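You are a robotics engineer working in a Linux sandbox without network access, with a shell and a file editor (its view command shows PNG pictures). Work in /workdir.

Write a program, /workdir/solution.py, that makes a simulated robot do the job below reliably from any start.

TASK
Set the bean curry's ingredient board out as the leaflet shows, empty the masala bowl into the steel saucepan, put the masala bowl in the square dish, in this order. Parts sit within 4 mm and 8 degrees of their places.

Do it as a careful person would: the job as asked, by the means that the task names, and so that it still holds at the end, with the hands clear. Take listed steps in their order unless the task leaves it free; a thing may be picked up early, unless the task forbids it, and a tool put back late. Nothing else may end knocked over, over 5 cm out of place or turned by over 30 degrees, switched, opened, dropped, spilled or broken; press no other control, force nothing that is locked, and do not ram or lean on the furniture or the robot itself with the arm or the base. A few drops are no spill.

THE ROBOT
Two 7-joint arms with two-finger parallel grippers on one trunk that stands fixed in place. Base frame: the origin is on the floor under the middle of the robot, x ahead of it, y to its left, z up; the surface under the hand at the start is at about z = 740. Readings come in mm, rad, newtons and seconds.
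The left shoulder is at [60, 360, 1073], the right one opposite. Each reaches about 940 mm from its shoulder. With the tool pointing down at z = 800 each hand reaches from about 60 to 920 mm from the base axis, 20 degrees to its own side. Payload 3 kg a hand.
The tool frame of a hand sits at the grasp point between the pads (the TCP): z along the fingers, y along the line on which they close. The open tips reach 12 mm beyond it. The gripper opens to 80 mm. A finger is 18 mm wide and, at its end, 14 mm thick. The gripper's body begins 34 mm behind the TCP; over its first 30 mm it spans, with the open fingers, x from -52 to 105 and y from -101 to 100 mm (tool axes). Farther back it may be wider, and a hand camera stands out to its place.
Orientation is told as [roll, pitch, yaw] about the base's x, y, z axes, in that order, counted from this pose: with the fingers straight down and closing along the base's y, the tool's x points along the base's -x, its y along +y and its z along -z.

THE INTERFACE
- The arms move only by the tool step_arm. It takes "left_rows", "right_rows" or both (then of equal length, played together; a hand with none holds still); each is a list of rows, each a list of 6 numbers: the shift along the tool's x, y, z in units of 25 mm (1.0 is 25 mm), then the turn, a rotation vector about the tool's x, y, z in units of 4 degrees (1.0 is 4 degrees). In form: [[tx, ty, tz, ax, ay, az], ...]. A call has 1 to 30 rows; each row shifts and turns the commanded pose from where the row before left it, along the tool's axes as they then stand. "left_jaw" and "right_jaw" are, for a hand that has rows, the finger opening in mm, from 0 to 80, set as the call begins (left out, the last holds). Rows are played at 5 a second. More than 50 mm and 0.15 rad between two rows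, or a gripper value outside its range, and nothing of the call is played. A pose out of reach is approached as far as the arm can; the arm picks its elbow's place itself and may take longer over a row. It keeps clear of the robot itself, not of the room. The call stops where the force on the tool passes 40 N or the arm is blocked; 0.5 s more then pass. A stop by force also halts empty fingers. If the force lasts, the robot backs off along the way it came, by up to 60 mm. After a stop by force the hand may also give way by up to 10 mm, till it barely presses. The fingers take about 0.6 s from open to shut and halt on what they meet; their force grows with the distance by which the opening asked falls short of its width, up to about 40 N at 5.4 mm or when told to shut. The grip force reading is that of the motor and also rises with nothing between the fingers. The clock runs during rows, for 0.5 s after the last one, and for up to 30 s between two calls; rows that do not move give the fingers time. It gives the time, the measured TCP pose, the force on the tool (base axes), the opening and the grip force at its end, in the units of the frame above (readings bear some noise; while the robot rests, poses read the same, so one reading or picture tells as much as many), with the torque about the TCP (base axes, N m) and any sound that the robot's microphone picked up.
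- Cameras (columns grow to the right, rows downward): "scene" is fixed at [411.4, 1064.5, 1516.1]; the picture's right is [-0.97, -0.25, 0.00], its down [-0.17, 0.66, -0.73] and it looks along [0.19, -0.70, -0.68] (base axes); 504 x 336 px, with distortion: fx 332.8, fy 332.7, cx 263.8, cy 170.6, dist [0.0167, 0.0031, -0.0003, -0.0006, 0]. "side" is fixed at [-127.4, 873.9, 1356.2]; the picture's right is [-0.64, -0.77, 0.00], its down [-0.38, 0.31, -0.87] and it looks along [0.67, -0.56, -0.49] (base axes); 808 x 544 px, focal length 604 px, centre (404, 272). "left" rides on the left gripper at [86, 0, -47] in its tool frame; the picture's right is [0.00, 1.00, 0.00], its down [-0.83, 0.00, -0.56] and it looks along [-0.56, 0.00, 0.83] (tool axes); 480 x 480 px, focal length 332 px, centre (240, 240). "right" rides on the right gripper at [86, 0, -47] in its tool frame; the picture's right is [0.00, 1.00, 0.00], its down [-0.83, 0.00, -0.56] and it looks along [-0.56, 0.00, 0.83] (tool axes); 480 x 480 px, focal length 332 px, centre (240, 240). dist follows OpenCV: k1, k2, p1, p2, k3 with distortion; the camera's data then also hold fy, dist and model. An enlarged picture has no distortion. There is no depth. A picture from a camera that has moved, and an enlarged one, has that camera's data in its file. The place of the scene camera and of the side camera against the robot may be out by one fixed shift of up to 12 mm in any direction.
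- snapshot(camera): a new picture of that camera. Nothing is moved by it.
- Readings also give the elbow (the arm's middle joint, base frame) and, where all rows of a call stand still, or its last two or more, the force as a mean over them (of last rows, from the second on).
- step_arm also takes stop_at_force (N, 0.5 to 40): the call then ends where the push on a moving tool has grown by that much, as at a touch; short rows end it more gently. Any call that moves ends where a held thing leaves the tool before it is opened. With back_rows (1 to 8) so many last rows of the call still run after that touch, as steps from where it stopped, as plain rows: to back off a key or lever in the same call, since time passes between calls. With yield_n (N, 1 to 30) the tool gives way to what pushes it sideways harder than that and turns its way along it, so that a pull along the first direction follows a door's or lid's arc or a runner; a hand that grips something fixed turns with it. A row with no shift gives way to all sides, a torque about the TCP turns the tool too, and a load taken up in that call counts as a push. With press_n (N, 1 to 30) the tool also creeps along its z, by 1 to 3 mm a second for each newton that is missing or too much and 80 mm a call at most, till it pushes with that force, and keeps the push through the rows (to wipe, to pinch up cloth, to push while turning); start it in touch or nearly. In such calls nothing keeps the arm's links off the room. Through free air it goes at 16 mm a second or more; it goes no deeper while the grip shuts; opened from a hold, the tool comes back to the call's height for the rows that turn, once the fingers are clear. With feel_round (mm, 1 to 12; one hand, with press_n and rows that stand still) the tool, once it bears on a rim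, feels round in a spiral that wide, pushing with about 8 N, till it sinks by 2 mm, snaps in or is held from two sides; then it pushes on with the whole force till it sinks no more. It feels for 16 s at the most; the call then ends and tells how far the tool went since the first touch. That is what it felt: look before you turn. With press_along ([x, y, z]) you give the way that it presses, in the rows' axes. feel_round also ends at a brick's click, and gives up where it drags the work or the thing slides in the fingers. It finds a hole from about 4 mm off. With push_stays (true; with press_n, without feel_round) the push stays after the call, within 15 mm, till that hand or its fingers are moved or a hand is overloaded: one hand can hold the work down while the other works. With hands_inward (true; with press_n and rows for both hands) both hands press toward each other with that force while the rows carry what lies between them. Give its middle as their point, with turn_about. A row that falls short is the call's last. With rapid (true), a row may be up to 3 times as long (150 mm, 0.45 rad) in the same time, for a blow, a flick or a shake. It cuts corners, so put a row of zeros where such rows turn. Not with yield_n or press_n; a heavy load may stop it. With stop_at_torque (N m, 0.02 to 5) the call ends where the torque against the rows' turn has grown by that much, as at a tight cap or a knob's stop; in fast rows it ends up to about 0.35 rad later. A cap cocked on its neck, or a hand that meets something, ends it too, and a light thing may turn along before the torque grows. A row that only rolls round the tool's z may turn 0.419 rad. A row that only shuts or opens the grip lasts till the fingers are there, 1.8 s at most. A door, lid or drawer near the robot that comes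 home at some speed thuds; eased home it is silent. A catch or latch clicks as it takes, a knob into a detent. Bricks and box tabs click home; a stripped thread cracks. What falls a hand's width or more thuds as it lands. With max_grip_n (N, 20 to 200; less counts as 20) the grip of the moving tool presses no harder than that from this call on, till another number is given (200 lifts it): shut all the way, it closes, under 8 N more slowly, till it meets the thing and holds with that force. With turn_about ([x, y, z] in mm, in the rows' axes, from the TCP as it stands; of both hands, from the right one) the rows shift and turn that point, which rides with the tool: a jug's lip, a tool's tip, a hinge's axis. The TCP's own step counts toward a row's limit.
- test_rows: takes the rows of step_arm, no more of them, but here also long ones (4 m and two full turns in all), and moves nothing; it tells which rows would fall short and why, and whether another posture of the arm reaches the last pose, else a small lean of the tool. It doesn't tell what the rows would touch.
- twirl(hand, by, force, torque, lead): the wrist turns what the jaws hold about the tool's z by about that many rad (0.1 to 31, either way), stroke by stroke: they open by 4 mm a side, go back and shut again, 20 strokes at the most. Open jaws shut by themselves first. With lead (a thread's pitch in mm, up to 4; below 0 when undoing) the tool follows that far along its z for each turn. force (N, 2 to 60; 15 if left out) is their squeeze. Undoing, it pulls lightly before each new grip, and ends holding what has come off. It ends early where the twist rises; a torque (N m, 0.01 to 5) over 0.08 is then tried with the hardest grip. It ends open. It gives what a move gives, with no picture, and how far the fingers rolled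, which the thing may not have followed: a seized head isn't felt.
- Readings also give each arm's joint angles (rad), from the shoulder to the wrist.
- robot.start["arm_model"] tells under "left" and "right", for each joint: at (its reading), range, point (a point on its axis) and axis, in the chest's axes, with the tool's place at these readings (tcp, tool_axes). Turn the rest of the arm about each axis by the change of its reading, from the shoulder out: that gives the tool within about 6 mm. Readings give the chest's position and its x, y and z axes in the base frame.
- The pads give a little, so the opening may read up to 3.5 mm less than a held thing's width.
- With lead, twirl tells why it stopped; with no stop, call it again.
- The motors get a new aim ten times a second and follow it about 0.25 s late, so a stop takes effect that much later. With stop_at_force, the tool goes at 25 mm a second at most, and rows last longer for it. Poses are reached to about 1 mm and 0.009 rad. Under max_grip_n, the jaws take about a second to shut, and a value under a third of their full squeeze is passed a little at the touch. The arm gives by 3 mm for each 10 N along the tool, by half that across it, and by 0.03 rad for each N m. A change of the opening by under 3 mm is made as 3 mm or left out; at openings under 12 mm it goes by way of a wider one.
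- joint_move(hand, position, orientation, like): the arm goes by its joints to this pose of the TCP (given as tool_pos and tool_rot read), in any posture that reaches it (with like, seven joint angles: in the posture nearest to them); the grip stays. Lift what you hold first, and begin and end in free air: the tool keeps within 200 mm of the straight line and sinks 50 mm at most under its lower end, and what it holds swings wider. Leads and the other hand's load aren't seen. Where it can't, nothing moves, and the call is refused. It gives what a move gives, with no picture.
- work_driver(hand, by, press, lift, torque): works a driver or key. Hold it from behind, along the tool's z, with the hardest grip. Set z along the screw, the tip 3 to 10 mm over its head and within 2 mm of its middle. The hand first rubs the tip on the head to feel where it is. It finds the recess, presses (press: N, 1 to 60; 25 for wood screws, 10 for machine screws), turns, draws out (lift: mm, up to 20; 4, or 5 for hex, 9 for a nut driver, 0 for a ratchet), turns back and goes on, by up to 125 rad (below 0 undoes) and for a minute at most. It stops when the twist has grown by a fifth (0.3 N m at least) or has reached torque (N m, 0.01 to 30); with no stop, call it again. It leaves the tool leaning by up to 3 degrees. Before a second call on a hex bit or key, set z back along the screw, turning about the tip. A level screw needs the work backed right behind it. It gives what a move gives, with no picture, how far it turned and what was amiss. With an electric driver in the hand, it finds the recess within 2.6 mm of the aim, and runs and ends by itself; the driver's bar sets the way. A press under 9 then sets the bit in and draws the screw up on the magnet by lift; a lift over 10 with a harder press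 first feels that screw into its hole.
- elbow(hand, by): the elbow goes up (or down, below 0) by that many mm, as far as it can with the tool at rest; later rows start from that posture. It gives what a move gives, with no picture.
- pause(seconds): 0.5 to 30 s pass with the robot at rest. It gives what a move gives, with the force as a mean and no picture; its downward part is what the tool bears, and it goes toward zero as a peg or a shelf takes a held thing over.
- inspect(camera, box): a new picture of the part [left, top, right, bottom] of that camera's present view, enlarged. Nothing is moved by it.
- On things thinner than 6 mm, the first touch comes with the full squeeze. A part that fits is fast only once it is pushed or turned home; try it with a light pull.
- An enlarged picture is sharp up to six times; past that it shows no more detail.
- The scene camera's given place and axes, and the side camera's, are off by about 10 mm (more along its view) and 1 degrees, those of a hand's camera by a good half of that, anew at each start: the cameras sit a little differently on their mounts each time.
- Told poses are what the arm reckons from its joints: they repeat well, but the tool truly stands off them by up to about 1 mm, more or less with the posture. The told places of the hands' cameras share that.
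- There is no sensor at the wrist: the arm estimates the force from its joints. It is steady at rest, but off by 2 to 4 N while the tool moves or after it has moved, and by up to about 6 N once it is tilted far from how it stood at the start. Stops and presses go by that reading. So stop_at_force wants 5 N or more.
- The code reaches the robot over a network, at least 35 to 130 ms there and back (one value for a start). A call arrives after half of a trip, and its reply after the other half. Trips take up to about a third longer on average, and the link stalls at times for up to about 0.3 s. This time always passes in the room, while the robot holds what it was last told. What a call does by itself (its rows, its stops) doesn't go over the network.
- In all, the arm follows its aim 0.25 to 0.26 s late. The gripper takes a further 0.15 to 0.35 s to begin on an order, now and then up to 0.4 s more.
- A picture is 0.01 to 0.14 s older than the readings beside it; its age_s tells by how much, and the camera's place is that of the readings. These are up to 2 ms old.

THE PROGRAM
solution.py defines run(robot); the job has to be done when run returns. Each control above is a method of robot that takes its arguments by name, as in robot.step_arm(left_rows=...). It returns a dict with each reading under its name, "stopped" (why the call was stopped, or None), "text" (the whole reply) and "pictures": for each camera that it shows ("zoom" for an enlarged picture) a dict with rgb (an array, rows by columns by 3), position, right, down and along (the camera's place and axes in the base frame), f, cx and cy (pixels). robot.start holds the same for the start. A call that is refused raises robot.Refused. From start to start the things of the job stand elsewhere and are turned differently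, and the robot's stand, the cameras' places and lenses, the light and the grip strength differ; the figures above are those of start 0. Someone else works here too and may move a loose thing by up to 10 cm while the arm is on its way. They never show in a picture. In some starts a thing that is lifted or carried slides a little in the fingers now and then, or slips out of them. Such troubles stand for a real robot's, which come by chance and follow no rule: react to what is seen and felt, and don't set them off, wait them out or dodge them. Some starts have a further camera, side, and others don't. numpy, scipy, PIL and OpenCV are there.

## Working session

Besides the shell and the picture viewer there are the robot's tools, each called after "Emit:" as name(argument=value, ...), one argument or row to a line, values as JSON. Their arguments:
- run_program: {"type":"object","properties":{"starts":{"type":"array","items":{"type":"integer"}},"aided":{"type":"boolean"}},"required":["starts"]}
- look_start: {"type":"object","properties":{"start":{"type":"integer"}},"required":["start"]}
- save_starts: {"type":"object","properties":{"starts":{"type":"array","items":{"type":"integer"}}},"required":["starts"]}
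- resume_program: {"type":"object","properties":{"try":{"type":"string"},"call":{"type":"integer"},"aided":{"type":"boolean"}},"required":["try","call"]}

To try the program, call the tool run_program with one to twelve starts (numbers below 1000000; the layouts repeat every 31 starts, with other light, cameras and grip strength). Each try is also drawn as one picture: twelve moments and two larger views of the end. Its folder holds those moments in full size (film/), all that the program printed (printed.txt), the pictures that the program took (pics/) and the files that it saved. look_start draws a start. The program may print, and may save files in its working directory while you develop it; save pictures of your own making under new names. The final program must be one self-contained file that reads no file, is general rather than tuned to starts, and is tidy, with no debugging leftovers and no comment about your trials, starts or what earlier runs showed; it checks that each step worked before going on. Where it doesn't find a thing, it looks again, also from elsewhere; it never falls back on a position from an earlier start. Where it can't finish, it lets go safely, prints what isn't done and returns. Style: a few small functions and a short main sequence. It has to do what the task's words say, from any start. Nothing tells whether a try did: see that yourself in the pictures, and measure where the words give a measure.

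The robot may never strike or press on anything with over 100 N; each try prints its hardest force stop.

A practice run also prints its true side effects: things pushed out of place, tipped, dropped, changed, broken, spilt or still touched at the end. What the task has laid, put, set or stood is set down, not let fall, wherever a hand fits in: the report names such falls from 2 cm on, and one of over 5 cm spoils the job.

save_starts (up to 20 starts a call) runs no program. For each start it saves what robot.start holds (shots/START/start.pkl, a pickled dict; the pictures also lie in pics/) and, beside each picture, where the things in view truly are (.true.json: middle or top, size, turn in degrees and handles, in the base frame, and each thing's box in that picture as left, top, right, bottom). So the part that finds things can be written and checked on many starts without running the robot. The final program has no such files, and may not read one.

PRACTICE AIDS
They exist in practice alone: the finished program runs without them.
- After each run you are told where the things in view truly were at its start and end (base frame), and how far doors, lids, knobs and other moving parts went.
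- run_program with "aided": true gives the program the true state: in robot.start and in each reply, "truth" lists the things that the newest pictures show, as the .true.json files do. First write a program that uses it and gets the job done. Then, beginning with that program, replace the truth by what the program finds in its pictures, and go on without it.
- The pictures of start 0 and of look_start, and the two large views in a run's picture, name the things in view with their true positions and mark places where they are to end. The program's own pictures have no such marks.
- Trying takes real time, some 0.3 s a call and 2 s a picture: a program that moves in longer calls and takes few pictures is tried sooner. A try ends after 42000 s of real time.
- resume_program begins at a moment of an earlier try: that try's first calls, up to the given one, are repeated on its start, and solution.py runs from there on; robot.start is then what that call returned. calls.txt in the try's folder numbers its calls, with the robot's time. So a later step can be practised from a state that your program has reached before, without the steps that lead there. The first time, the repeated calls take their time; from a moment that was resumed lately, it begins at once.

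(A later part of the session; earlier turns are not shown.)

```bash
cd /workdir && ls && cat build.sh && wc -l p*.py && cat p1_head.py p2_models.py
```

```text
__pycache__
build.sh
data
dev.py
e1.py
ed.py
ev.sh
exp1.py
exp2.py
exp3.py
f_edge.py
fake.py
fix5_left.npy
leaflets.pkl
lib0.py
lib1.py
lie_data.py
m_board.py
m_col.py
m_leaf.py
m_prof.py
mkdata.py
n.sh
o1.txt
o2.txt
p1_head.py
p2_models.py
p2_old.py
p3_keep.py
p3_old.py
p3_vision.py
p4_plan.py
p5_arm.py
p5_old.py
p6_task.py
p9_dev.py
pics
plan0.py
runs
shots
solution.py
start0
t1.py
t_cal.py
t_cal2.py
t_cal3.py
t_cal4.py
t_cal5.py
t_edge.py
t_find.py
t_fine.py
t_hover.py
t_lie.py
t_lie2.py
t_lie3.py
t_lie4.py
t_more.py
t_plan.py
t_plan2.py
t_plan3.py
t_sight.py
t_survey.py
t_up.py
t_why.py
t_why2.py
util.py
v
vis0.py
vis1.py
x_shake.py
x_test.py
x_topple.py
#!/bin/bash
# build.sh [dev] [extra file]
cd /workdir; cat p1_head.py p2_models.py p3_vision.py p4_plan.py p5_arm.py p6_task.py > solution.py
if [ "$1" = dev ]; then cat p9_dev.py $2 >> solution.py; fi
python3 -m py_compile solution.py && wc -l solution.py
   103 p1_head.py
   134 p2_models.py
   129 p2_old.py
   297 p3_keep.py
   283 p3_old.py
   297 p3_vision.py
   254 p4_plan.py
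   109 p5_arm.py
    98 p5_old.py
   412 p6_task.py
    59 p9_dev.py
    94 plan0.py
  2269 total
"""Set out the curry's ingredient board, empty the masala into the pan, put its bowl in the dish.

Units are mm and degrees in the base frame. A pose is [x, y, z, yaw, lean]: a turn about the
vertical, then a tilt about the turned y axis. A thing's pose is that of the middle of its foot.
"""
import copy

import cv2
import numpy as np
from scipy.optimize import least_squares
from scipy.spatial import ConvexHull
from scipy.spatial.transform import Rotation

RNG = np.random.default_rng(0)
TABLE = 740.0


class Trouble(Exception):
    """A step did not work."""


class BoardMoved(Trouble):
    """The board has to be found again."""


# ---------------------------------------------------------------- geometry

def axes(poses):
    """Rotation matrices of one or many poses."""
    return Rotation.from_euler('ZY', np.asarray(poses, float)[..., 3:5], degrees=True).as_matrix()


def placed(points, poses):
    """Points (n, 3) of a thing's own frame, in the base frame at each of the poses."""
    poses = np.asarray(poses, float)
    return np.asarray(points, float) @ np.swapaxes(axes(poses), -1, -2) + poses[..., None, :3]


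def shifted(pose, x=0.0, y=0.0, z=0.0):
    """The pose, moved along its own axes."""
    return np.r_[placed([[x, y, z]], pose)[0], pose[3:]]


def raised(poses, by):
    return np.asarray(poses, float) + [0, 0, by, 0, 0]


def wrapped(angle):
    return (angle + 180) % 360 - 180


def without(world, name):
    return {other: pose for other, pose in world.items() if other != name}


def grid(*ranges):
    return np.stack(np.meshgrid(*ranges, indexing='ij'), -1).reshape(-1, len(ranges)).astype(float)


def ring(radius, z, count=8, x=0, y=0, start=0):
    a = np.radians(start) + np.linspace(0, 2 * np.pi, count, endpoint=False)
    return np.c_[x + radius * np.cos(a), y + radius * np.sin(a), np.full(count, float(z))]


def disc(radius, z, x=0):
    return np.vstack([ring(radius, z, 7, x), ring(radius / 2, z, 3, x)])


def wall(radius, low, high):
    return np.vstack([ring(radius, low), ring(radius, high, start=22)])


def frame(a, b, z):
    return np.vstack([grid(np.linspace(-a, a, 5) * .85, [-b, b], [z]),
                      grid([-a, a], np.linspace(-b, b, 4) * .85, [z])])


def sheet(across, up):
    """Points on the face of the leaning leaflet."""
    return grid(across, up) @ [[1, 0, 0], [0, .574, .819]]


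def hoop(radius, z, count=36, x=0, y=0):
    """Short strokes (n, 2, 3) round a circle."""
    return np.stack([ring(radius, z, count, x, y), ring(radius, z, count, x, y, .5)], 1)


def strokes(corners, step=6):
    """Short strokes (n, 2, 3) along a chain of lines."""
    out = []
    for a, b in zip(np.array(corners[:-1], float), np.array(corners[1:], float)):
        length = np.linalg.norm(b - a)
        middles = np.linspace(a, b, 2 * max(1, int(length / step)) + 1)[1::2]
        out += [(p, p + .2 * (b - a) / length) for p in middles]
    return np.array(out)


def oblong(a, b, corner, z, step):
    """Strokes along the straight sides of a rectangle with round corners, clockwise."""
    u, v = a - corner, b - corner
    sides = [(-u, b, u, b), (a, v, a, -v), (u, -b, -u, -b), (-a, -v, -a, v)]
    return np.vstack([strokes([(x0, y0, z), (x1, y1, z)], step) for x0, y0, x1, y1 in sides])


# ---------------------------------------------------------------- the things

# The leaflet's order, and each place on the board.
PLACES = {'pepper': (-47, 84), 'oil': (-129, 84), 'jug': (119, 84), 'salt': (31, 84),
          'butter beans': (-43, -4), 'chickpeas': (-129, -4), 'chilli': (129, -4),
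          'baked beans': (43, -4), 'spoon': (0, -86)}
POTS = ('butter beans', 'chickpeas', 'baked beans')
POINTING = ('jug', 'spoon')                         # their turn on the board matters
TALL = ('pepper', 'oil', 'salt', 'jug', *POTS)      # can be stood up again if they fall over
BOARD_TOP, POCKET_FLOOR, DISH_FLOOR = 18, 11, 4
POCKET_RADIUS = {'pepper': 21.5, 'oil': 21, 'jug': 26, 'salt': 20.5, 'chilli': 25.4,
                 **dict.fromkeys(POTS, 26.4)}

# Height of the grasp over the foot, and the width there.
GRIP = {'pepper': (86, 39), 'oil': (100, 21), 'jug': (58, 54), 'salt': (47, 37), 'chilli': (24, 55),
        'bowl': (27, 57), 'spoon': (14.5, 13), **dict.fromkeys(POTS, (37, 56))}

# Room that a thing takes up, as upright cylinders (x, radius, height).
SOLID = {'pepper': [(0, 20.5, 103), (0, 6, 111)], 'oil': [(0, 20, 76), (0, 15, 86), (0, 11, 114)],
         'jug': [(0, 28, 75), (34, 6, 68), (42, 6, 68), (-27, 6, 75)], 'salt': [(0, 19.5, 72)],
         'chilli': [(0, 28, 30)], 'bowl': [(0, 29, 35)], 'dish': [(0, 60, 12)],
         'spoon': [(x, 7, 14) for x in range(-113, 70, 14)] + [(85, 21, 14), (99, 21, 14)],
         'pan': [(0, 84, 112)] + [(x, 15, 125) for x in range(90, 215, 20)],
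         **dict.fromkeys(POTS, [(0, 29, 50)])}

# Outlines of round things, as cones (radius and height below, radius and height above, rim shows).
CONES = {'pepper': [(19.8, 0, 19.5, 26, 0), (16, 46, 19, 70, 0), (19, 82, 18.7, 94, 1), (4, 105, 3.5, 110, 1)],
         'oil': [(20, 2, 19.8, 30, 0), (18, 34, 18, 62, 1), (10, 99.5, 9.9, 113.5, 1)],
         'jug': [(25, 1.5, 27.7, 74, 1), (21.8, 4, 24, 57, 1)],
         'salt': [(19.5, 2, 19.2, 36, 0), (15.3, 43, 15.5, 44, 0), (15.8, 50.5, 14, 69, 1)],
         'chilli': [(23.8, 1, 27.5, 29.5, 1), (24.6, 29, 24.6, 29, 1)],
         'bowl': [(23, 1, 29, 35, 1), (21, 7, 21, 7, 1)],
         'pan': [(77, 90, 77, 90, 1)],
         **dict.fromkeys(POTS, [(24.7, 1, 28.9, 49, 1), (25.8, 49, 25.8, 49, 1)])}
SLOT = [(-122.5, -94.2), (57, -94.2), (57, -109), (122.5, -109), (122.5, -63), (57, -63), (57, -77.8),
        (-122.5, -77.8), (-122.5, -94.2)]
EDGES = {'board': np.vstack([hoop(r, BOARD_TOP, 36, *PLACES[n]) for n, r in POCKET_RADIUS.items()]
                            + [strokes([(*p, BOARD_TOP) for p in SLOT]), oblong(180, 122, 15, BOARD_TOP, 9)]),
         'spoon': np.vstack([strokes([(63, 5.6, 7), (-40, 6.8, 7), (-120.7, 6.8, 7), (-120.7, -6.8, 7),
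                                      (-40, -6.8, 7), (63, -5.6, 7)], 8),
                             hoop(21, 11.5) * [1.37, 1, 1] + [91.2, 0, 0]]),
         'dish': np.vstack([oblong(49.5, 49.5, 22, 11, 5), oblong(46, 46, 22, 11.5, 5)])}
JUG_HANDLE = strokes([(29, 3.4, 66), (45, 3.4, 64), (46.5, 0, 62), (45, -3.4, 64), (29, -3.4, 66)], 1.5)

# Colours are log(red / green), log(blue / green) and log(brightness), less those of the table.
# A patch is seen from above ('top'), from the side that it faces ('wall'), or lacks the colour ('not').
GREEN, WOOD, WHITE, STEEL = (0, 0, -.1), (.41, -.24, .15), (.18, .1, .2), (.17, .12, -.6)


def pot_patches(outside, beans):
    return [(wall(27, 15, 40), outside, 'wall'), (disc(16, 42), beans, 'top'), (ring(40, 50), beans, 'not')]


PATCHES = {
    'pepper': [(wall(19, 12, 55), (.25, -.06, -1.06), 'wall'), (ring(14, 97), (.33, .02, -.85), 'top'),
               (ring(34, 90), (.25, -.02, -1), 'not')],
    'oil': [(wall(18, 15, 42), (.25, -.47, -.34), 'wall'), (disc(13, 62), (.32, -.65, -.05), 'top'),
            (disc(6, 114), (.41, -.16, .06), 'top'), (ring(30, 62), (.35, -.6, -.15), 'not')],
    'jug': [(wall(22, 15, 45), (.42, -.02, -.46), 'wall'), (disc(18, 58), (.78, -.12, -.25), 'top'),
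            (ring(38, 58), (.6, -.1, -.3), 'not')],
    'salt': [(wall(18, 12, 36), (.18, .06, -.09), 'wall'), (disc(10, 70), (.19, .17, .3), 'top'),
             (ring(32, 60), WHITE, 'not')],
    'butter beans': pot_patches((-.08, .27, -.58), (.34, -.19, .14)),
    'chickpeas': pot_patches((.27, -.42, -.37), (.46, -.69, -.09)),
    'baked beans': pot_patches((.12, .07, -.09), (.57, -.23, -.09)),
    'chilli': [(wall(26, 8, 22), (-.04, -.04, -.45), 'wall'), (disc(15, 22), (.62, -.12, -.75), 'top'),
               (ring(25.5, 30, 12), (.14, .08, -.05), 'top'), (ring(40, 30), (.5, -.1, -.6), 'not')],
    'spoon': [(disc(14, 8, 92), WOOD, 'top'), (grid(range(-110, 60, 20), [0], [10]), WOOD, 'top'),
              (np.vstack([grid(range(-110, 60, 40), [-16, 16], [7]), grid([-130, 130], [0], [7]),
                          grid([92], [-29, 29], [7])]), WOOD, 'not')],
    'bowl': [(disc(15, 10), (.63, -.32, -.73), 'top'), (ring(30, 10, 12), (.03, .02, -.12), 'top')],
    'dish': [(disc(34, 4), (.19, .16, .43), 'top'), (ring(70, 0, 12), GREEN, 'top')],
    'pan': [(disc(35, 16), (.22, -.14, .3), 'top'), (ring(72, 90, 12), STEEL, 'top'),
            (ring(100, 100, 12), STEEL, 'not'), (grid(range(120, 200, 12), [0], [100]), (.15, .12, -1.1), 'top')],
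    'board': [(frame(170, 114, 18), WOOD, 'top'), (frame(192, 134, 18), WOOD, 'not')],
    'leaflet': [(sheet(np.linspace(-200, 200, 11), [5, 22]), WHITE, 'top'),
                (sheet([-203, 203], range(20, 200, 30)), WHITE, 'top'),
                (grid(np.linspace(-200, 200, 11), [-12], [0]), GREEN, 'top'),
                (sheet([-225, 225], [5, 30, 60]), GREEN, 'top')],
}

# Where the search for a large thing begins.
ANYWHERE = {'board': grid(range(400, 850, 22), range(-300, 450, 22), [TABLE], range(-180, 0, 15), [0]),
            'leaflet': grid(range(650, 1150, 14), range(-300, 600, 25), [TABLE], range(-114, -60, 8), [0])}

# For long things: the patches of a round part that is sought first, and its place along the thing.
MARKS = {'spoon': ([(disc(14, 8), WOOD, 'top'), (ring(32, 7), WOOD, 'not')], 92), 'pan': (PATCHES['pan'][:3], 0)}
SEARCH_ORDER = ('dish', 'pan', 'spoon', 'oil', 'jug', 'bowl', 'chickpeas', 'baked beans', 'butter beans',
                'chilli', 'salt', 'pepper')          # those that are hardest to mistake come first
LEEWAY = {'spoon': (10, 3), 'dish': (14, 45), 'pan': (22, 0)}      # shift and turn that colours leave open
COLOURED_LENGTH = {'pepper': 100, 'oil': 61, 'jug': 57, 'salt': 48, **dict.fromkeys(POTS, 50)}
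LEAST_SHARPNESS = {'bowl': .4, 'jug': .55, 'pan': .5, 'spoon': 1.05}


def side_patches(name):
    """The patches of a thing that lies on its side, where more light falls on its wall."""
    radius, length = SOLID[name][0][1], COLOURED_LENGTH[name]
    colour = np.multiply(PATCHES[name][0][1], [1.2, 1.2, 1]) + [.02, .04, .38]
    along, across = np.linspace(8, length - 6, 5), np.array([-.5, 0, .5]) * radius
    back = grid([-.75 * radius], across, along)
    around = np.vstack([grid([0], [-radius - 8, radius + 8], along), grid([-.5 * radius], across, [-14, length + 14])])
    return [(back, colour, 'top'), (around, colour, 'not'), (back, GREEN, 'not')]


def place_of(name, board):
    return shifted(board, *PLACES[name], POCKET_FLOOR)


def body(name, margin=0):
    """Points on a thing's hull in its own frame, sixteen for each of its convex parts."""
    if name == 'leaflet':
        face = sheet([-215 - margin, 215 + margin], np.linspace(-margin, 330, 4))
        return np.vstack([face, face * [1, 1, 0]])
    return np.vstack([ring(r + margin, z, x=x) for x, r, top in SOLID[name] for z in (0, top)])


def over_board(poses, board):
    return (abs((poses[..., :3] - board[:3]) @ axes(board))[..., :2] < [180, 122]).all(-1)


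def resting(name, poses, world):
    """The poses at the height of what lies under them."""
    poses = np.array(poses, float)
    spine = placed(grid([0], [0], np.linspace(0, SOLID[name][0][2], 4)), poses)
    floor = BOARD_TOP * over_board(spine, world['board']).mean(-1)
    if name in PLACES:
        off = np.linalg.norm((poses - place_of(name, world['board']))[..., :2], axis=-1)
        floor = np.where(off < 8, POCKET_FLOOR, floor)
    if name == 'bowl' and 'dish' in world:
        floor = np.where(np.linalg.norm((poses - world['dish'])[..., :2], axis=-1) < 25, DISH_FLOOR, floor)
    poses[..., 2] = TABLE + floor + SOLID[name][0][1] * (poses[..., 4] > 45)
    return poses
```

```bash
cd /workdir && cat p3_vision.py
```

```text
# ---------------------------------------------------------------- seeing

CAMERA = np.array([-86.0, 0, 47])                                        # in the frame of the hand's pose
CAMERA_AXES = np.array([[0, .827, .563], [1, 0, 0], [0, .563, -.827]])   # right, down, along as columns
WINDOWS = (7, 4, 2.5, 2)                                                 # how far an edge is sought, in pixels
WIDE_WINDOWS = (20, 12) + WINDOWS

# An arm's flaws: its camera's shift and turn on the mount, and how far its five inner joints stand off their readings.
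FLAWLESS = np.zeros(11)

# What a fit of the board may change: the board's shifts and turn, then the flaws.
SIDEWAYS, FLAT, WITH_MOUNT, WITH_JOINTS = [1, 2], [0, 1, 2], [*range(9)], [*range(14)]


def sample(image, pixels):
    flat = pixels.reshape(-1, 2).astype(np.float32)
    padded = np.resize(flat, (len(flat) // 1024 + 1, 1024, 2))
    out = cv2.remap(image, padded, None, cv2.INTER_LINEAR, borderValue=0)
    return out.reshape(-1, image.shape[2])[:len(flat)].reshape(*pixels.shape[:-1], -1)


def deflection(joints, flaws, point):
    """How far a point of the hand truly stands off, and how the hand is turned; joints are (places, axes)."""
    places, ways = joints[:, 1:6]
    angles = np.radians(flaws[6:])
    return angles @ np.cross(ways, point - places), Rotation.from_rotvec(angles @ ways)


class View:
    """A hand camera's picture: its colours against the table's, its slopes and its place."""

    def __init__(self, picture, opening, joints, flaws, green=None):
        self.focal, self.centre = picture['f'], np.array([picture['cx'], picture['cy']]) - .5
        self.told = np.array(picture['position'], float), Rotation.from_matrix(
            np.c_[picture['right'], picture['down'], picture['along']])
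        self.joints = joints
        self.correct(flaws)
        log = np.log(cv2.GaussianBlur(picture['rgb'].astype(np.float32), (0, 0), 1.0) + 12)
        self.slopes = [cv2.Sobel(log, -1, *way) / 8 for way in ((1, 0), (0, 1))]
        tint = log @ np.float32([[1, 0, 1 / 3], [-1, -1, 1 / 3], [0, 1, 1 / 3]])
        if green is None:
            green = np.median(tint[tint[..., 0] < np.percentile(tint[..., 0], 30)], 0)
        table = tint[(abs(tint - green) < [.06, .08, 1]).all(-1)]
        self.green = np.median(table, 0) if len(table) > 5000 else green
        self.free = np.ones((*log.shape[:2], 1), np.float32)
        self.tint = tint - self.green
        for side in (-1, 1):
            finger = [(x, side * (opening / 2 + y), z) for x in (-11, 11)
                      for y, z in ((-1, -13), (15, -13), (-1, 8), (28, 24), (5, 34))]
            self.hide([(finger - CAMERA) @ CAMERA_AXES @ self.axes.T + self.position])

    def correct(self, flaws):
        """Correct the camera's told place for the arm's flaws."""
        position, turn = self.told
        shift, twist = deflection(self.joints, flaws, position)
        self.position = position + shift + turn.apply(flaws[:3])
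        self.axes = (twist * turn * Rotation.from_rotvec(flaws[3:6], degrees=True)).as_matrix()
        return self

    def project(self, points):
        rays = (points - self.position) @ self.axes
        return rays[..., :2] / np.maximum(rays[..., 2:], 1) * self.focal + self.centre

    def trace(self, edges, poses):
        """Pixels of the strokes at these poses, and their normals in the picture."""
        ends = self.project(placed(edges.reshape(-1, 3), poses))
        along = ends[..., 1::2, :] - ends[..., ::2, :]
        along /= np.linalg.norm(along, axis=-1, keepdims=True) + 1e-9
        return ends[..., ::2, :], along[..., ::-1] * [-1, 1]

    def hide(self, parts):
        """Leave out what these convex hulls (parts, points, 3) cover."""
        for points in parts:
            if ((points - self.position) @ self.axes[:, 2]).min() > 10:
                cv2.fillConvexPoly(self.free, cv2.convexHull(np.int32(self.project(points))), 0)

    def without(self, things):
        """This view less what these things cover; the board stays."""
        view = copy.copy(self)
        view.free = self.free.copy()
        for name in things.keys() - {'board'}:
            view.hide(placed(body(name, 12 if name == 'leaflet' else 3), things[name]).reshape(-1, 16, 3))
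        return view

    def shows(self, pixels):
        return sample(self.free, pixels)[..., 0] > .99


def likeness(patches, views, poses):
    """How well the colours agree with a thing at each pose, from 0 to about 1."""
    shares, stray = [], 0
    for points, colour, kind in patches:
        spots, hits, count = placed(points, poses), 0, 0
        for view in views:
            pixels = view.project(spots)
            seen = view.shows(pixels)
            if kind == 'wall':
                ray, out = view.position - spots, spots - placed(points * [0, 0, 1], poses)
                seen &= (ray * out).sum(-1) > .3 * np.linalg.norm(ray, axis=-1) * np.linalg.norm(out, axis=-1)
            miss = (((sample(view.tint, pixels) - np.float32(colour)) / np.float32([.13, .18, .42])) ** 2).sum(-1)
            hits, count = hits + (seen / (1 + miss ** 2)).sum(1), count + seen.sum(1)
        share = (hits + .5 * (kind == 'wall')) / (count + 1)
        if kind == 'not':
            stray = stray + share
        else:
            shares.append(share + .03)
    return np.prod(shares, 0) ** (1 / len(shares)) * (1 - stray)


def outline(name, pose, view):
    """The strokes of a thing that this view can see, in the thing's frame."""
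    eye = (view.position - pose[:3]) @ axes(pose)
    away, parts = np.hypot(*eye[:2]) + 1e-6, [EDGES[name]] if name in EDGES else []
    for r0, z0, r1, z1, rim in CONES.get(name, []):
        if rim and eye[2] > z1:
            parts.append(hoop(r1, z1))
        if z1 > z0:
            graze = (r0 + (r1 - r0) / (z1 - z0) * (eye[2] - z0)) / away
            for end, r in [(hoop(r0, z0), r0)] + [(hoop(r1, z1), r1)] * bool(rim and eye[2] <= z1):
                parts.append(end[(end[:, 0, :2] @ eye[:2] > graze * r * away) | (eye[2] < end[0, 0, 2] < 5)])
            for side in (-1, 1) if abs(graze) < .95 else ():
                a = np.arctan2(eye[1], eye[0]) + side * np.arccos(graze)
                parts.append(strokes([(r * np.cos(a), r * np.sin(a), z) for r, z in ((r0, z0), (r1, z1))], 4))
    edges = np.vstack(parts)
    shown = view.shows(view.trace(edges, pose)[0])
    return edges[shown & (shown.mean() > .3)]


def sharpness(edges, view, poses):
    """How clearly the picture has edges along these strokes, at each pose."""
    if not len(edges):
        return np.zeros(len(poses))
    pixels, normal = view.trace(edges, poses)
    gx, gy = (sample(slope, pixels) for slope in view.slopes)
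    nx, ny = normal[..., :1], normal[..., 1:]
    across, along = (np.linalg.norm(g, axis=-1) for g in (gx * nx + gy * ny, gx * ny - gy * nx))
    return np.log1p(np.maximum(across - 1.5 * along, 0) / .04).mean(1)


def search(score, poses, spread, keep=40, rounds=6):
    """The best pose and its score, by breeding the best of the given ones."""
    for i in range(rounds):
        best = poses[np.argsort(-score(poses))[:max(4, keep >> i)]]
        young = np.repeat(best, 30, 0)
        poses = np.vstack([best, young + RNG.normal(size=young.shape) * spread * .6 ** i])
    scores = score(poses)
    return poses[scores.argmax()], scores.max()


def refine(name, view, pose):
    """Fit the thing's outline near the pose; also gives how sharp it is."""
    reach, swing = (11, 16) if pose[4] else LEEWAY.get(name, (7, 0))
    edges, steps = outline(name, pose, view), np.arange(-reach, reach + .1, 1.25)
    poses = pose + grid(steps, steps, [0], np.unique(np.linspace(-swing, swing, 11)), [0])
    return search(lambda p: sharpness(edges, view, p), poses, np.array([.8, .8, 0, swing / 9, 0]), 12, 5)


def find_large(name, views, poses):
    """The board or the leaflet by its colours, starting from these poses."""
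    return search(lambda p: likeness(PATCHES[name], views, p), poses, np.array([10, 13, 0, 6, 0]))[0]


def table_top(views):
    """The table as an area: a function that tells how far inside it each spot lies."""
    spots = grid(range(250, 1150, 15), range(-900, 1000, 15), [TABLE], [0], [0])
    sides = ConvexHull(spots[likeness([(disc(10, 0), GREEN, 'top')], views, spots) > .8, :2]).equations
    return lambda spots: -(spots[:, :2] @ sides[:, :2].T + sides[:, 2]).max(1)


def near(pose, radius):
    return lambda spots: radius - np.linalg.norm((spots - pose)[:, :2], axis=1)


def find(name, views, world, area, lying=False):
    """The pose in this area that best fits a thing's colours, and its score."""
    patches = side_patches(name) if lying else PATCHES[name]
    mark, offset = ([(disc(10, 25), patches[0][1], 'top')], 25) if lying else MARKS.get(name, (None, 0))
    poses = grid(range(280, 1020, 9), range(-700, 850, 9), [TABLE], [0], [0])
    wood_on_wood = over_board(poses, world['board']) & (name == 'spoon')
    poses = resting(name, poses[(area(poses) > -offset) & ~wood_on_wood], world)
    if not len(poses):
        return world[name], 0.0
    if mark:
        poses = poses[np.argsort(-likeness(mark, views, poses))[:60]]
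        poses = (poses[:, None] + grid([0], [0], [0], range(0, 360, 4), [0])).reshape(-1, 5)
        poses[:, :3] = placed([[-offset, 0, 0]], poses)[:, 0]
        poses = resting(name, poses + [0, 0, 0, 0, 90 * lying], world)
    return search(lambda p: likeness(patches, views, p), poses, np.array([4, 4, 0, 3 * bool(mark), 0]))


def find_all(views, world, known, missed):
    """Find the things that are not known, each clear of those before it and of where it was missed."""
    table, found = table_top(views), {name: world[name] for name in ('leaflet', *known)}
    for name in sorted(SEARCH_ORDER, key=lambda name: name == missed):
        taken = {**found, name: world[name]} if name == missed else found

        def area(spots):
            return np.minimum(table(spots), gap(spots[:, :3], taken)) - 12

        if name not in known:
            fits = [find(name, views, world, area, lying) for lying in {False, name == missed and name in TALL}]
            found[name] = max(fits, key=lambda fit: fit[1])[0]
    return found


def best_fit(name, view, world, guesses, least_colour=.2):
    """The guess whose outline and colours fit best, refined, and its sharpness; (None, 0) if none fits."""
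    lying, others = guesses[0][4] > 0, {other: world[other] for other in world.keys() & SOLID.keys() - {name}}
    view, patches = (view.without(without(world, name)), side_patches(name)) if lying else (view, PATCHES[name])
    least, fits = LEAST_SHARPNESS.get(name, .75) - .15 * lying, [(0, None, 0)]
    for guess in guesses:
        pose, sharp = refine(name, view, resting(name, guess, world))
        shown = [patch for patch in patches
                 if patch[2] != 'not' and view.shows(view.project(placed(patch[0], pose))).any()]
        colour = likeness(shown, [view], pose[None])[0] if shown else 0
        if sharp > least and colour > least_colour and gap(shifted(pose, z=10)[:3], others) > -5:
            fits.append((sharp * (likeness(patches, [view], pose[None])[0] if lying else min(colour, .4)), pose, sharp))
    return max(fits, key=lambda fit: fit[0])[1:]


def sight(name, view, world):
    """The thing's exact pose at or near the place where it was last seen, upright or fallen; or None."""
    old = world[name]
    guesses = [old * [1, 1, 1, 1, 0]] + [find(name, [view], world, near(old, radius))[0] for radius in (25, 130)]
    pose, sharp = best_fit(name, view, world, guesses)
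    if name not in TALL or sharp > 1.2:
        return pose
    clear, middle = view.without(without(world, name)), COLOURED_LENGTH[name] / 2
    areas = [near(old, 70), near(old, 160)] if pose is None else [near(pose, 20)]
    spots = [shifted(find(name, [clear], world, area, lying=True)[0], z=middle) for area in areas]
    guesses = [shifted(np.r_[spot[:3], yaw, 90], z=-middle) for spot in spots for yaw in range(0, 360, 30)]
    fallen, fallen_sharp = best_fit(name, view, world, guesses, .3)
    return fallen if fallen_sharp > sharp else pose


def sight_glass(name, view, world):
    """The same for the emptied bowl, which shows only as a faint step of tint all round its rim."""
    steps = range(-70, 71, 2)
    poses = resting(name, world[name] + grid(steps, steps, [0], [0], [0]), world)
    poses = poses[(gap(raised(poses, 5)[:, :3], without(world, name)) > 36) | (near(world['dish'], 12)(poses) > 0)]
    if not len(poses):
        return None
    inner, outer = (view.project(placed(ring(radius, 35, 120), poses)) for radius in (25.5, 32.5))
    rise = (sample(view.tint, outer) - sample(view.tint, inner))[..., :2].sum(-1) * view.shows(outer)
    low, high = np.percentile(rise.reshape(-1, 12, 10).mean(2), (30, 70), axis=1)
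    step = np.maximum(low, -high)
    return poses[step.argmax()] if step.max() > .012 else None


def masala_share(view, hull):
    """How much of the glass bowl with this hull looks red."""
    before = view.free[..., 0].copy()
    view.hide([hull])
    red, blue, bright = view.tint[before > view.free[..., 0]].T
    return ((red - blue > .2) & (bright < .2)).mean()


def jug_turn(view, pose):
    """The jug's pose with its handle's direction, and by how much that beats any other direction."""
    poses = np.r_[pose[:3], 0, 0] + grid([0], [0], [0], np.arange(0, 360, .5), [0])
    scores = sharpness(JUG_HANDLE, view, poses) * view.shows(view.project(placed([[38, 0, 66]], poses)))[:, 0]
    best = scores.argmax()
    return poses[best], scores[best] - scores[abs(wrapped(poses[:, 3] - poses[best, 3])) > 20].max()


def fit_board(views, pose, windows, free, flaws=FLAWLESS):
    """Fit the board's edges; gives its pose, the arm's flaws and the share of the edges that are met."""
    state = np.r_[0.0, 0, 0, flaws]

    def board():
        return shifted(pose, *state[:2]) + [0, 0, 0, state[2], 0]

    def traces():
        return [(view.correct(state[3:]) if max(free) > 2 else view).trace(EDGES['board'], board())
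                for view in views]

    def misses(values):
        state[free] = values
        return np.concatenate([((now - mark) * normal).sum(1)[clear]
                               for (now, _), (mark, normal, clear) in zip(traces(), marks)])

    for window in windows:
        marks, shown, steps = [], 0, np.arange(-window, window + .1, .25)
        for view, (pixels, normal) in zip(views, traces()):
            across = pixels[:, None] + steps[:, None] * normal[:, None]
            rise = sum(sample(view.slopes[i], across)[..., 0] * normal[:, i, None] for i in (0, 1))
            peak, seen = rise.argmax(1), view.shows(across).all(1)
            clear = seen & (rise.max(1) > .015) & (peak > 0) & (peak < len(steps) - 1)
            marks.append((pixels + steps[peak, None] * normal, normal, clear))
            shown += seen.sum()
        if sum(mark[2].sum() for mark in marks) < 25:
            return pose, state[3:], 0.0
        fit = least_squares(misses, state[free], loss='cauchy', f_scale=window / 8, x_scale='jac', max_nfev=15)
        state[free] = fit.x
    return board(), state[3:], (abs(fit.fun) < 1.2).sum() / shown
```

```bash
cd /workdir && cat p4_plan.py p5_arm.py
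```

```text
# ---------------------------------------------------------------- planning

SHOULDER = {'left': np.array([60.0, 360, 1073]), 'right': np.array([60.0, -360, 1073])}
WRIST_MIDDLE = {'left': -45, 'right': 45}            # middle of the wrist's turn, against the arm's heading
LEANS = (0, -10, 10, -20, 20, -28, 28, -36, 36, -45, 45)
LYING_LEANS = (-45, -60, 60, -75, 75, -90, 90, -110, 110)
POURING_LEAN = -35                                   # the hand leans back, so it need not turn far to pour
POURING_ROLL = 125
FINGER_POINTS = 36
BLOCKED = 1000                                       # the cost of what can't be done


def hand_points(opening):
    """Points on the hand's hull in the frame of its pose (z up the hand), the fingers first."""
    fingers = [(x, side * (opening / 2 + y), z) for side in (-1, 1) for x in (-9, 0, 9)
               for y, z in ((0, -12), (14, -12), (0, 6), (14, 6), (20, 15), (26, 24))]
    palm = [(x, y, z) for y in np.linspace(-102, 102, 17)
            for x, z in ((0, 34), (-19, 34), (19, 34), (-25, 62), (25, 62), (-30, 100), (30, 100))]
    mounts = [(x, y, z) for y in (-14, 0, 14)
              for x, z in ((52, 45), (35, 45), (52, 83), (-94, 50), (-108, 72), (-72, 62), (-50, 80))]
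    return np.vstack([fingers, palm, mounts, ring(48, 110, 12), ring(55, 160, 12), ring(70, 210, 12)])


def gap(points, world):
    """Distance of points (..., 3) from the nearest thing; room above a thing counts extra."""
    least = np.full(points.shape[:-1], 1e3)
    for name, pose in world.items():
        x, y, z = np.moveaxis((points - pose[:3]) @ axes(pose), -1, 0)
        if name == 'board':
            parts = [(abs(x) - 180, abs(y) - 122, 3 * (z - BOARD_TOP))]
        elif name == 'leaflet':
            parts = [(abs(x) - 215, z - 268, .57 * z - .82 * y - 4)]
        else:
            parts = [(np.hypot(x - at, y) - radius, 2 * (z - top), -z) for at, radius, top in SOLID[name]]
        for a, b, c in parts:
            least = np.minimum(least, np.maximum(np.maximum(a, b), c))
    return least


def unwound(hand, poses):
    """The poses, with the yaw counted as the wrist can take it."""
    poses = np.array(poses, float)
    out = poses[..., :2] - SHOULDER[hand][:2]
    middle = np.degrees(np.arctan2(out[..., 1], out[..., 0])) + WRIST_MIDDLE[hand]
    poses[..., 3] = middle + wrapped(poses[..., 3] - middle)
    return poses


def posture(hand, poses):
    """Distance from shoulder to wrist, the wrist's roll against the arm's heading, and its bend."""
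    x, y, z = np.moveaxis(axes(poses), -1, 0)
    arm = poses[:, :3] + 207 * z - SHOULDER[hand]
    out = arm - z * (arm * z).sum(1, keepdims=True)
    out /= np.linalg.norm(out, axis=1, keepdims=True)
    span = np.linalg.norm(arm - 88 * out, axis=1)
    roll = np.degrees(np.arctan2(-(out * y).sum(1), (out * x).sum(1))) * np.sign(WRIST_MIDDLE[hand])
    bend = np.arccos(-(arm * z).sum(1) / span) - np.arccos(np.minimum((span ** 2 + 47600) / (786 * span), 1))
    return span, 45 + wrapped(roll - 45), np.degrees(bend) - 12


def strain(hand, poses):
    """A cost for awkward poses, for those out of reach, and for those where the other arm waits."""
    span, roll, bend = posture(hand, poses)
    cost = sum(np.maximum(excess, 0) for excess in
               ((span - 640) / 8, (320 - span) / 10, (abs(roll - 45) - 110) / 8, (10 - bend) / 2))
    across = placed([[0, 0, 150]], poses)[:, 0, 1] * -np.sign(SHOULDER[hand][1])
    return cost + BLOCKED * ((span > 712) | (span < 255) | (abs(roll - 45) > 150) | (across > 240))


def within_reach(hand, poses):
    """The poses, drawn toward the shoulder or away from it as far as the arm needs."""
    poses = np.array(poses, float)
    for _ in range(3):
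        span, out = posture(hand, poses)[0], poses[:, :2] - SHOULDER[hand][:2]
        poses[:, :2] += out * ((np.clip(span, 260, 705) - span) / np.linalg.norm(out, axis=1))[:, None]
    return poses


def line(start, end, step=30, turn=7):
    """Poses from start (left out) to end, at most a step and a turn apart."""
    change = np.asarray(end) - start
    count = int(np.ceil(max(1, np.linalg.norm(change[:3]) / step, np.linalg.norm(change[3:]) / turn)))
    return np.linspace(start, end, count + 1)[1:]


def chain(corners, step=30, turn=7):
    return np.vstack([line(a, b, step, turn) for a, b in zip(corners, corners[1:])])


def routes(hand, start, end, hull, world):
    """Ways up, across and down that clear everything: the plain one, then higher ones or with the tool upright."""
    low, high = sorted((start[2], end[2]))
    for least, upright in ((high, False), (high + 100, False), (low, True), (high + 100, True)):
        for z in np.arange(min(least, 1200), 1250, 10):
            over = [raised(pose, max(z - pose[2], 0)) for pose in (start, end)]
            over[1:1] = [pose * [1, 1, 1, 1, 0] for pose in over] * upright
            across = within_reach(hand, np.vstack([over[0], chain(over, 20, 6)]))
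            points = placed(hull, across)
            if gap(points, world).min() > 24 and points[..., 2].min() > TABLE + 20:
                break
        yield chain(np.vstack([start, across, end]))


def look_pose(hand, target, world, distance, yaw, lean, yaw_weight):
    """A free pose with the camera on the target, near this yaw and lean; and its cost."""
    poses = grid([0], [0], [0], range(0, 360, 15), (34, 25, 15, 5, -5, -15))
    poses[:, :3] = target - placed([CAMERA + distance * CAMERA_AXES[:, 2]], poses)[:, 0]
    poses = unwound(hand, poses)
    cost = strain(hand, poses) + abs(poses[:, 4] - lean) / 6 + abs(poses[:, 3] - yaw) * yaw_weight
    cost += BLOCKED * (gap(placed(hand_points(80), poses), world).min(1) < 20)
    return poses[cost.argmin()], cost.min()


def holding(pose, holds):
    """The hand's poses for a thing at this pose; a hold is the hand's pose in the upright thing's frame.

    A lying thing that is taken at a slant is turned into line by the closing jaws.
    """
    holds = np.asarray(holds, float)
    lean = holds[..., 4:] + pose[4] * np.sign(np.cos(np.radians(holds[..., 3:4])))
    return np.concatenate([pose[:3] + holds[..., :3] @ axes(pose).T, pose[3] + holds[..., 3:4], lean], -1)


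def hold_of(pose, hand_pose):
    """The hold after the jaws have shut, which draws the thing to the middle between them."""
    turn, offset, closing = hand_pose[3] - pose[3], hand_pose[:3] - pose[:3], axes(hand_pose)[:, 1]
    lean = hand_pose[4] - pose[4] * np.sign(np.cos(np.radians(turn)))
    return np.r_[(offset - closing * (offset @ closing)) @ axes(pose), turn, lean]


def approach_opening(name, pose):
    return min(80, GRIP[name][1] + (34 if pose[4] else 16))


def all_holds(name, leans):
    """Ways to hold a thing, as an array (leans, ways, 5); the fingers clear its foot, the palm its rim."""
    spots = (range(-90, 51, 10), (0, 180)) if name == 'spoon' else ([0], range(0, 360, 10))
    holds = np.array([grid(spots[0], [0], [GRIP[name][0]], spots[1], [lean]) for lean in leans])
    lean = np.radians(abs(holds[..., 4]))
    holds[..., 2] = np.maximum(holds[..., 2] + np.minimum(10 * lean, 8) * (name == 'jug'),
                               12 * np.cos(lean) + 9 * np.sin(lean) + 2.5)
    return holds


def grasp_level(name, pose, world):
    """The pose that the hand aims for: the fingers fit neither into the spoon's slot nor far under a fallen thing."""
    if name == 'spoon' and over_board(pose, world['board']):
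        return raised(pose, TABLE + BOARD_TOP - pose[2])
    return raised(pose, 3 * bool(pose[4]))


def hold_costs(name, pose, holds, world, opening):
    """For each hand, the cost of each hold on the thing at this pose, with the jaws that far open."""
    poses = holding(grasp_level(name, pose, world), holds).reshape(-1, 5)
    points = placed(hand_points(opening), poses)
    room = np.minimum(gap(points, without(world, name)).min(1), 2 * (points[:, FINGER_POINTS:, 2].min(1) - TABLE - 3))
    own = gap(placed(hand_points(approach_opening(name, pose)), poses), {name: pose}).min(1)
    cost = np.maximum(16 - room, 0) ** 2 / 8 + abs(poses[:, 4]) / 8 + RNG.random(len(poses))
    cost += BLOCKED * ((room < 4) | (own < 4) | (abs(poses[:, 4]) > 62))
    if name == 'spoon':
        blind = (holds[..., 3].ravel() > 90) & over_board(pose, world['board'])   # its bowl before the camera
        cost += abs(holds[..., 0].ravel() - 20) / 15 + BLOCKED * blind
    if pose[4]:
        slant = abs(np.sin(np.radians(holds[..., 3].ravel())))
        cost += 20 * slant + BLOCKED * (slant > .7)
    return {hand: (cost + np.maximum(strain(hand, poses), strain(hand, raised(poses, 130)))).reshape(holds.shape[:2])
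            for hand in SHOULDER}


def pick_costs(name, pose, holds, world):
    return hold_costs(name, pose, holds, world, approach_opening(name, pose))


def put_costs(name, pose, holds, world):
    return hold_costs(name, pose, holds, world, GRIP[name][1] + 9)


def ease(name, world):
    """The cost of the easiest hold on the thing where it stands."""
    return min(costs.min() for costs in pick_costs(name, world[name], all_holds(name, LEANS), world).values())


def plan_move(name, start, goal, world, bias, pouring=False):
    """The cheapest (cost, hand, hold) from start to goal; a round thing may arrive at any turn."""
    holds, plans = all_holds(name, [POURING_LEAN] if pouring else LYING_LEANS if start[4] else LEANS), []
    hands = sorted(SHOULDER, key=lambda hand: np.linalg.norm(world['pan'][:3] - SHOULDER[hand]))[:2 - pouring]
    picks, puts = pick_costs(name, start, holds, world), put_costs(name, goal, holds, world)
    for hand in hands:
        for ways, pick, put in zip(holds, picks[hand], puts[hand]):
            cost = pick + (put if name in POINTING else put.min()) + bias(hand, ways)
            if pouring:
                cost += abs(posture(hand, holding(start, ways))[1] - POURING_ROLL) / 20
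            plans.append((cost.min(), hand, ways[cost.argmin()]))
    return min(plans, key=lambda plan: plan[0])


def best_spin(name, goal, hand, hold, yaw, world):
    """A turn to add to a round thing's goal, so that the hand has room and need not turn far from this yaw."""
    if name in POINTING or goal[4]:
        return np.zeros(5)
    turns = grid([0], [0], [0], range(0, 360, 10), [0])
    swing = abs(unwound(hand, holding(goal, hold + turns))[:, 3] - yaw)
    return turns[(put_costs(name, goal, hold + turns[None], world)[hand] + swing / 80).argmin()]


def free_spots(name, views, world, lean):
    """Poses, upright or lying, on bare table with room all round, the nearest first."""
    turns = world['board'][3] + np.arange(0, 360, 90) if name in POINTING or lean else [world[name][3]]
    poses = grid(range(360, 880, 40), range(-500, 700, 40), [TABLE], turns, [0])
    margin = placed(body(name, 22), [0, 0, 0, 0, lean])
    bare = likeness([(margin * [1, 1, 0], GREEN, 'top')], views, poses) > .7
    poses = poses[bare & (gap(placed(margin, poses), without(world, name)).min(1) > 10)] + [0, 0, 0, 0, lean]
    return resting(name, poses[np.argsort(np.linalg.norm((poses - world[name])[:, :2], axis=1))], world)


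def plan_detour(name, goal, views, world, later, bias, pouring=False):
    """A free spot from which the thing can later go on to its goal, and the plan that takes it there.

    A fallen thing that can't be stood up from where it lies is first laid down where it can.
    """
    for lean in sorted({0, world[name][4]}):
        options = []
        for spot in free_spots(name, views, world, lean)[:160]:
            first = plan_move(name, world[name], spot, world, bias)
            if first[0] < BLOCKED:
                onward = np.r_[spot[:2], TABLE, 0, 0] if lean else goal
                total = first[0] + plan_move(name, spot, onward, later, bias, pouring)[0]
                options += [(total, spot, first)] * bool(total < BLOCKED)
            if len(options) == 12:
                break
        if options:
            return min(options, key=lambda option: option[0])[1:]
    raise Trouble(f'there is no way to bring the {name} to the goal')


def shaking(pose):
    """Quick strokes to and fro, then from side to side, which frees what clings at the rim."""
    return np.array([shifted(pose, *np.multiply(stroke, way)) for stroke in ((12, 0, 8), (0, 15, 0))
                     for way in [1, -1] * 5 + [0]])


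def plan_pour(hand, hull, world):
    """Sweeps over the pan that tip the bowl from too little to pour to well past level, the best first."""
    options, out = [], world['pan'][:2] - SHOULDER[hand][:2]
    for roll, height in grid(range(95, 160, 10), range(165, 200, 10)):
        yaw = np.degrees(np.arctan2(out[1], out[0])) + roll * np.sign(WRIST_MIDDLE[hand])
        start = shifted(np.r_[world['pan'][:3], yaw, 0], -15, 0, height) + [0, 0, 0, 0, POURING_LEAN + 45]
        sweep = np.vstack([start, line(start, start + [0, 0, 30, 0, 95], turn=3)])
        room = gap(placed(hull, np.vstack([sweep, shaking(sweep[-1])])), world).min()
        span = posture(hand, sweep)[0].max()
        cost = abs(roll - POURING_ROLL) / 10 + height / 10 + max(22 - room, 0) / 3 + max(span - 680, 0) / 5
        options += [(cost, sweep)] * bool(room > 12)
    return [sweep for _, sweep in sorted(options, key=lambda option: option[0])]

# ---------------------------------------------------------------- moving

PARK = {'left': np.array([400.0, 500, 1150, 0, 0]), 'right': np.array([400.0, -480, 1150, 0, 0])}
PLAIN_POSTURE = [0, -.6, 0, 2.4, 0, 1.4, 0]
TOOL = np.array([-1, 1, -1])                         # the tool's axes against those of the hand's pose


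class Arm:
    """One arm, moved by poses, with its camera."""

    def __init__(self, robot, hand):
        self.robot, self.hand, self.reply = robot, hand, robot.start
        self.flaws, self.green, self.yaw, self.stuck = FLAWLESS, None, None, False

    def read(self, key):
        return self.reply[f'{self.hand}_{key}']

    def joints(self):
        """A point on each joint's axis and the axes' directions, as an array (2, 7, 3)."""
        model = self.robot.start['arm_model'][self.hand]
        places, ways = np.add(model['point'], self.robot.start['chest position']), np.array(model['axis'], float)
        for i, angle in enumerate(np.subtract(self.read('joint angles'), model['at'])):
            turn = Rotation.from_rotvec(angle * ways[i])
            places[i:], ways[i:] = places[i] + turn.apply(places[i:] - places[i]), turn.apply(ways[i:])
        return np.array([places, ways])

    def tool(self):
        """The hand's true place and axes."""
        shift, twist = deflection(self.joints(), self.flaws, self.read('tool_pos'))
        return self.read('tool_pos') + shift, (twist * Rotation.from_euler('xyz', self.read('tool_rot'))).as_matrix()

    def pose(self):
        place, turn = self.tool()
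        yaw = np.degrees(np.arctan2(-turn[0, 1], turn[1, 1]))
        pose = unwound(self.hand, [*place, yaw, np.degrees(np.arctan2(-turn[2, 0], turn[2, 2]))])
        if self.yaw is not None:
            pose[3] = self.yaw + wrapped(yaw - self.yaw)
        return pose

    def play(self, rows, jaw=None, **options):
        if jaw is not None:
            options[f'{self.hand}_jaw'] = float(np.clip(jaw, 0, 80))
        self.reply = self.robot.step_arm(**{f'{self.hand}_rows': np.asarray(rows).tolist()}, **options)
        return self.reply['stopped']

    def rows(self, poses):
        place, turn = self.tool()
        places, turns = np.vstack([place, poses[:, :3]]), np.concatenate([turn[None], axes(poses)]) * TOOL
        steps = Rotation.from_matrix(np.swapaxes(turns[:-1], 1, 2) @ turns[1:]).as_rotvec(degrees=True)
        return np.c_[np.einsum('nij,ni->nj', turns[:-1], np.diff(places, axis=0)) / 25, steps / 4]

    def reaches(self, poses):
        rows = self.rows(poses[np.unique(np.linspace(0, len(poses) - 1, 30).round().astype(int))])
        return 'every row is in reach' in self.robot.test_rows(**{f'{self.hand}_rows': rows.tolist()})['text']

    def follow(self, poses, jaw=None, **options):
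        """Go through the poses; gives the reason if that was stopped."""
        rows = self.rows(poses)
        for i in range(0, len(rows), 30):
            stopped = self.play(rows[i:i + 30], jaw, **options)
            left = np.linalg.norm((poses - self.pose())[i:i + 30, :3], axis=1)
            self.yaw = poses[i + left.argmin() if stopped else i + len(left) - 1, 3]
            if stopped or left[-1] > 8:
                self.stuck |= not stopped
                return stopped or 'out of reach'

    def move(self, poses, jaw=None, **options):
        stopped = self.follow(poses, jaw, **options)
        if stopped:
            raise Trouble(f'the {self.hand} arm did not get there ({stopped})')

    def rise(self, by):
        pose = self.pose()
        self.follow(line(pose, raised(pose, by), 18))

    def wound_up(self):
        """Whether the arm has got stuck, or the joints that swing its upper part have turned far."""
        return self.stuck or abs(np.array(self.read('joint angles'))[[0, 2]]).max() > 1.6

    def unwind(self):
        self.stuck, self.yaw = False, None
        self.reply = self.robot.joint_move(hand=self.hand, position=PARK[self.hand][:3].tolist(),
                                           orientation=[0, 0, 0], like=PLAIN_POSTURE)

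    def set_jaw(self, opening):
        if self.play(np.zeros((4, 6)), opening):
            self.play(np.zeros((4, 6)), opening)

    def press_down(self, **options):
        self.play(np.zeros((8, 6)), press_n=6, press_along=(-self.tool()[1][2] * TOOL).tolist(), **options)

    def rest(self, seconds=.5):
        self.reply = self.robot.pause(seconds=seconds)

    def look(self):
        self.rest()
        picture = self.robot.snapshot(camera=self.hand)['pictures'][self.hand]
        view = View(picture, self.read('opening'), self.joints(), self.flaws, self.green)
        self.green = view.green
        return view

    def zoom(self, view, point, radius):
        """An enlarged picture of what lies round this point of the present view."""
        middle, half = view.project(point), view.focal * radius / np.linalg.norm(point - view.position)
        box = np.clip(np.r_[middle - half, middle + half], 0, len(view.free))
        picture = self.robot.inspect(camera=self.hand, box=box.tolist())['pictures']['zoom']
        return View(picture, self.read('opening'), self.joints(), self.flaws, self.green)
```

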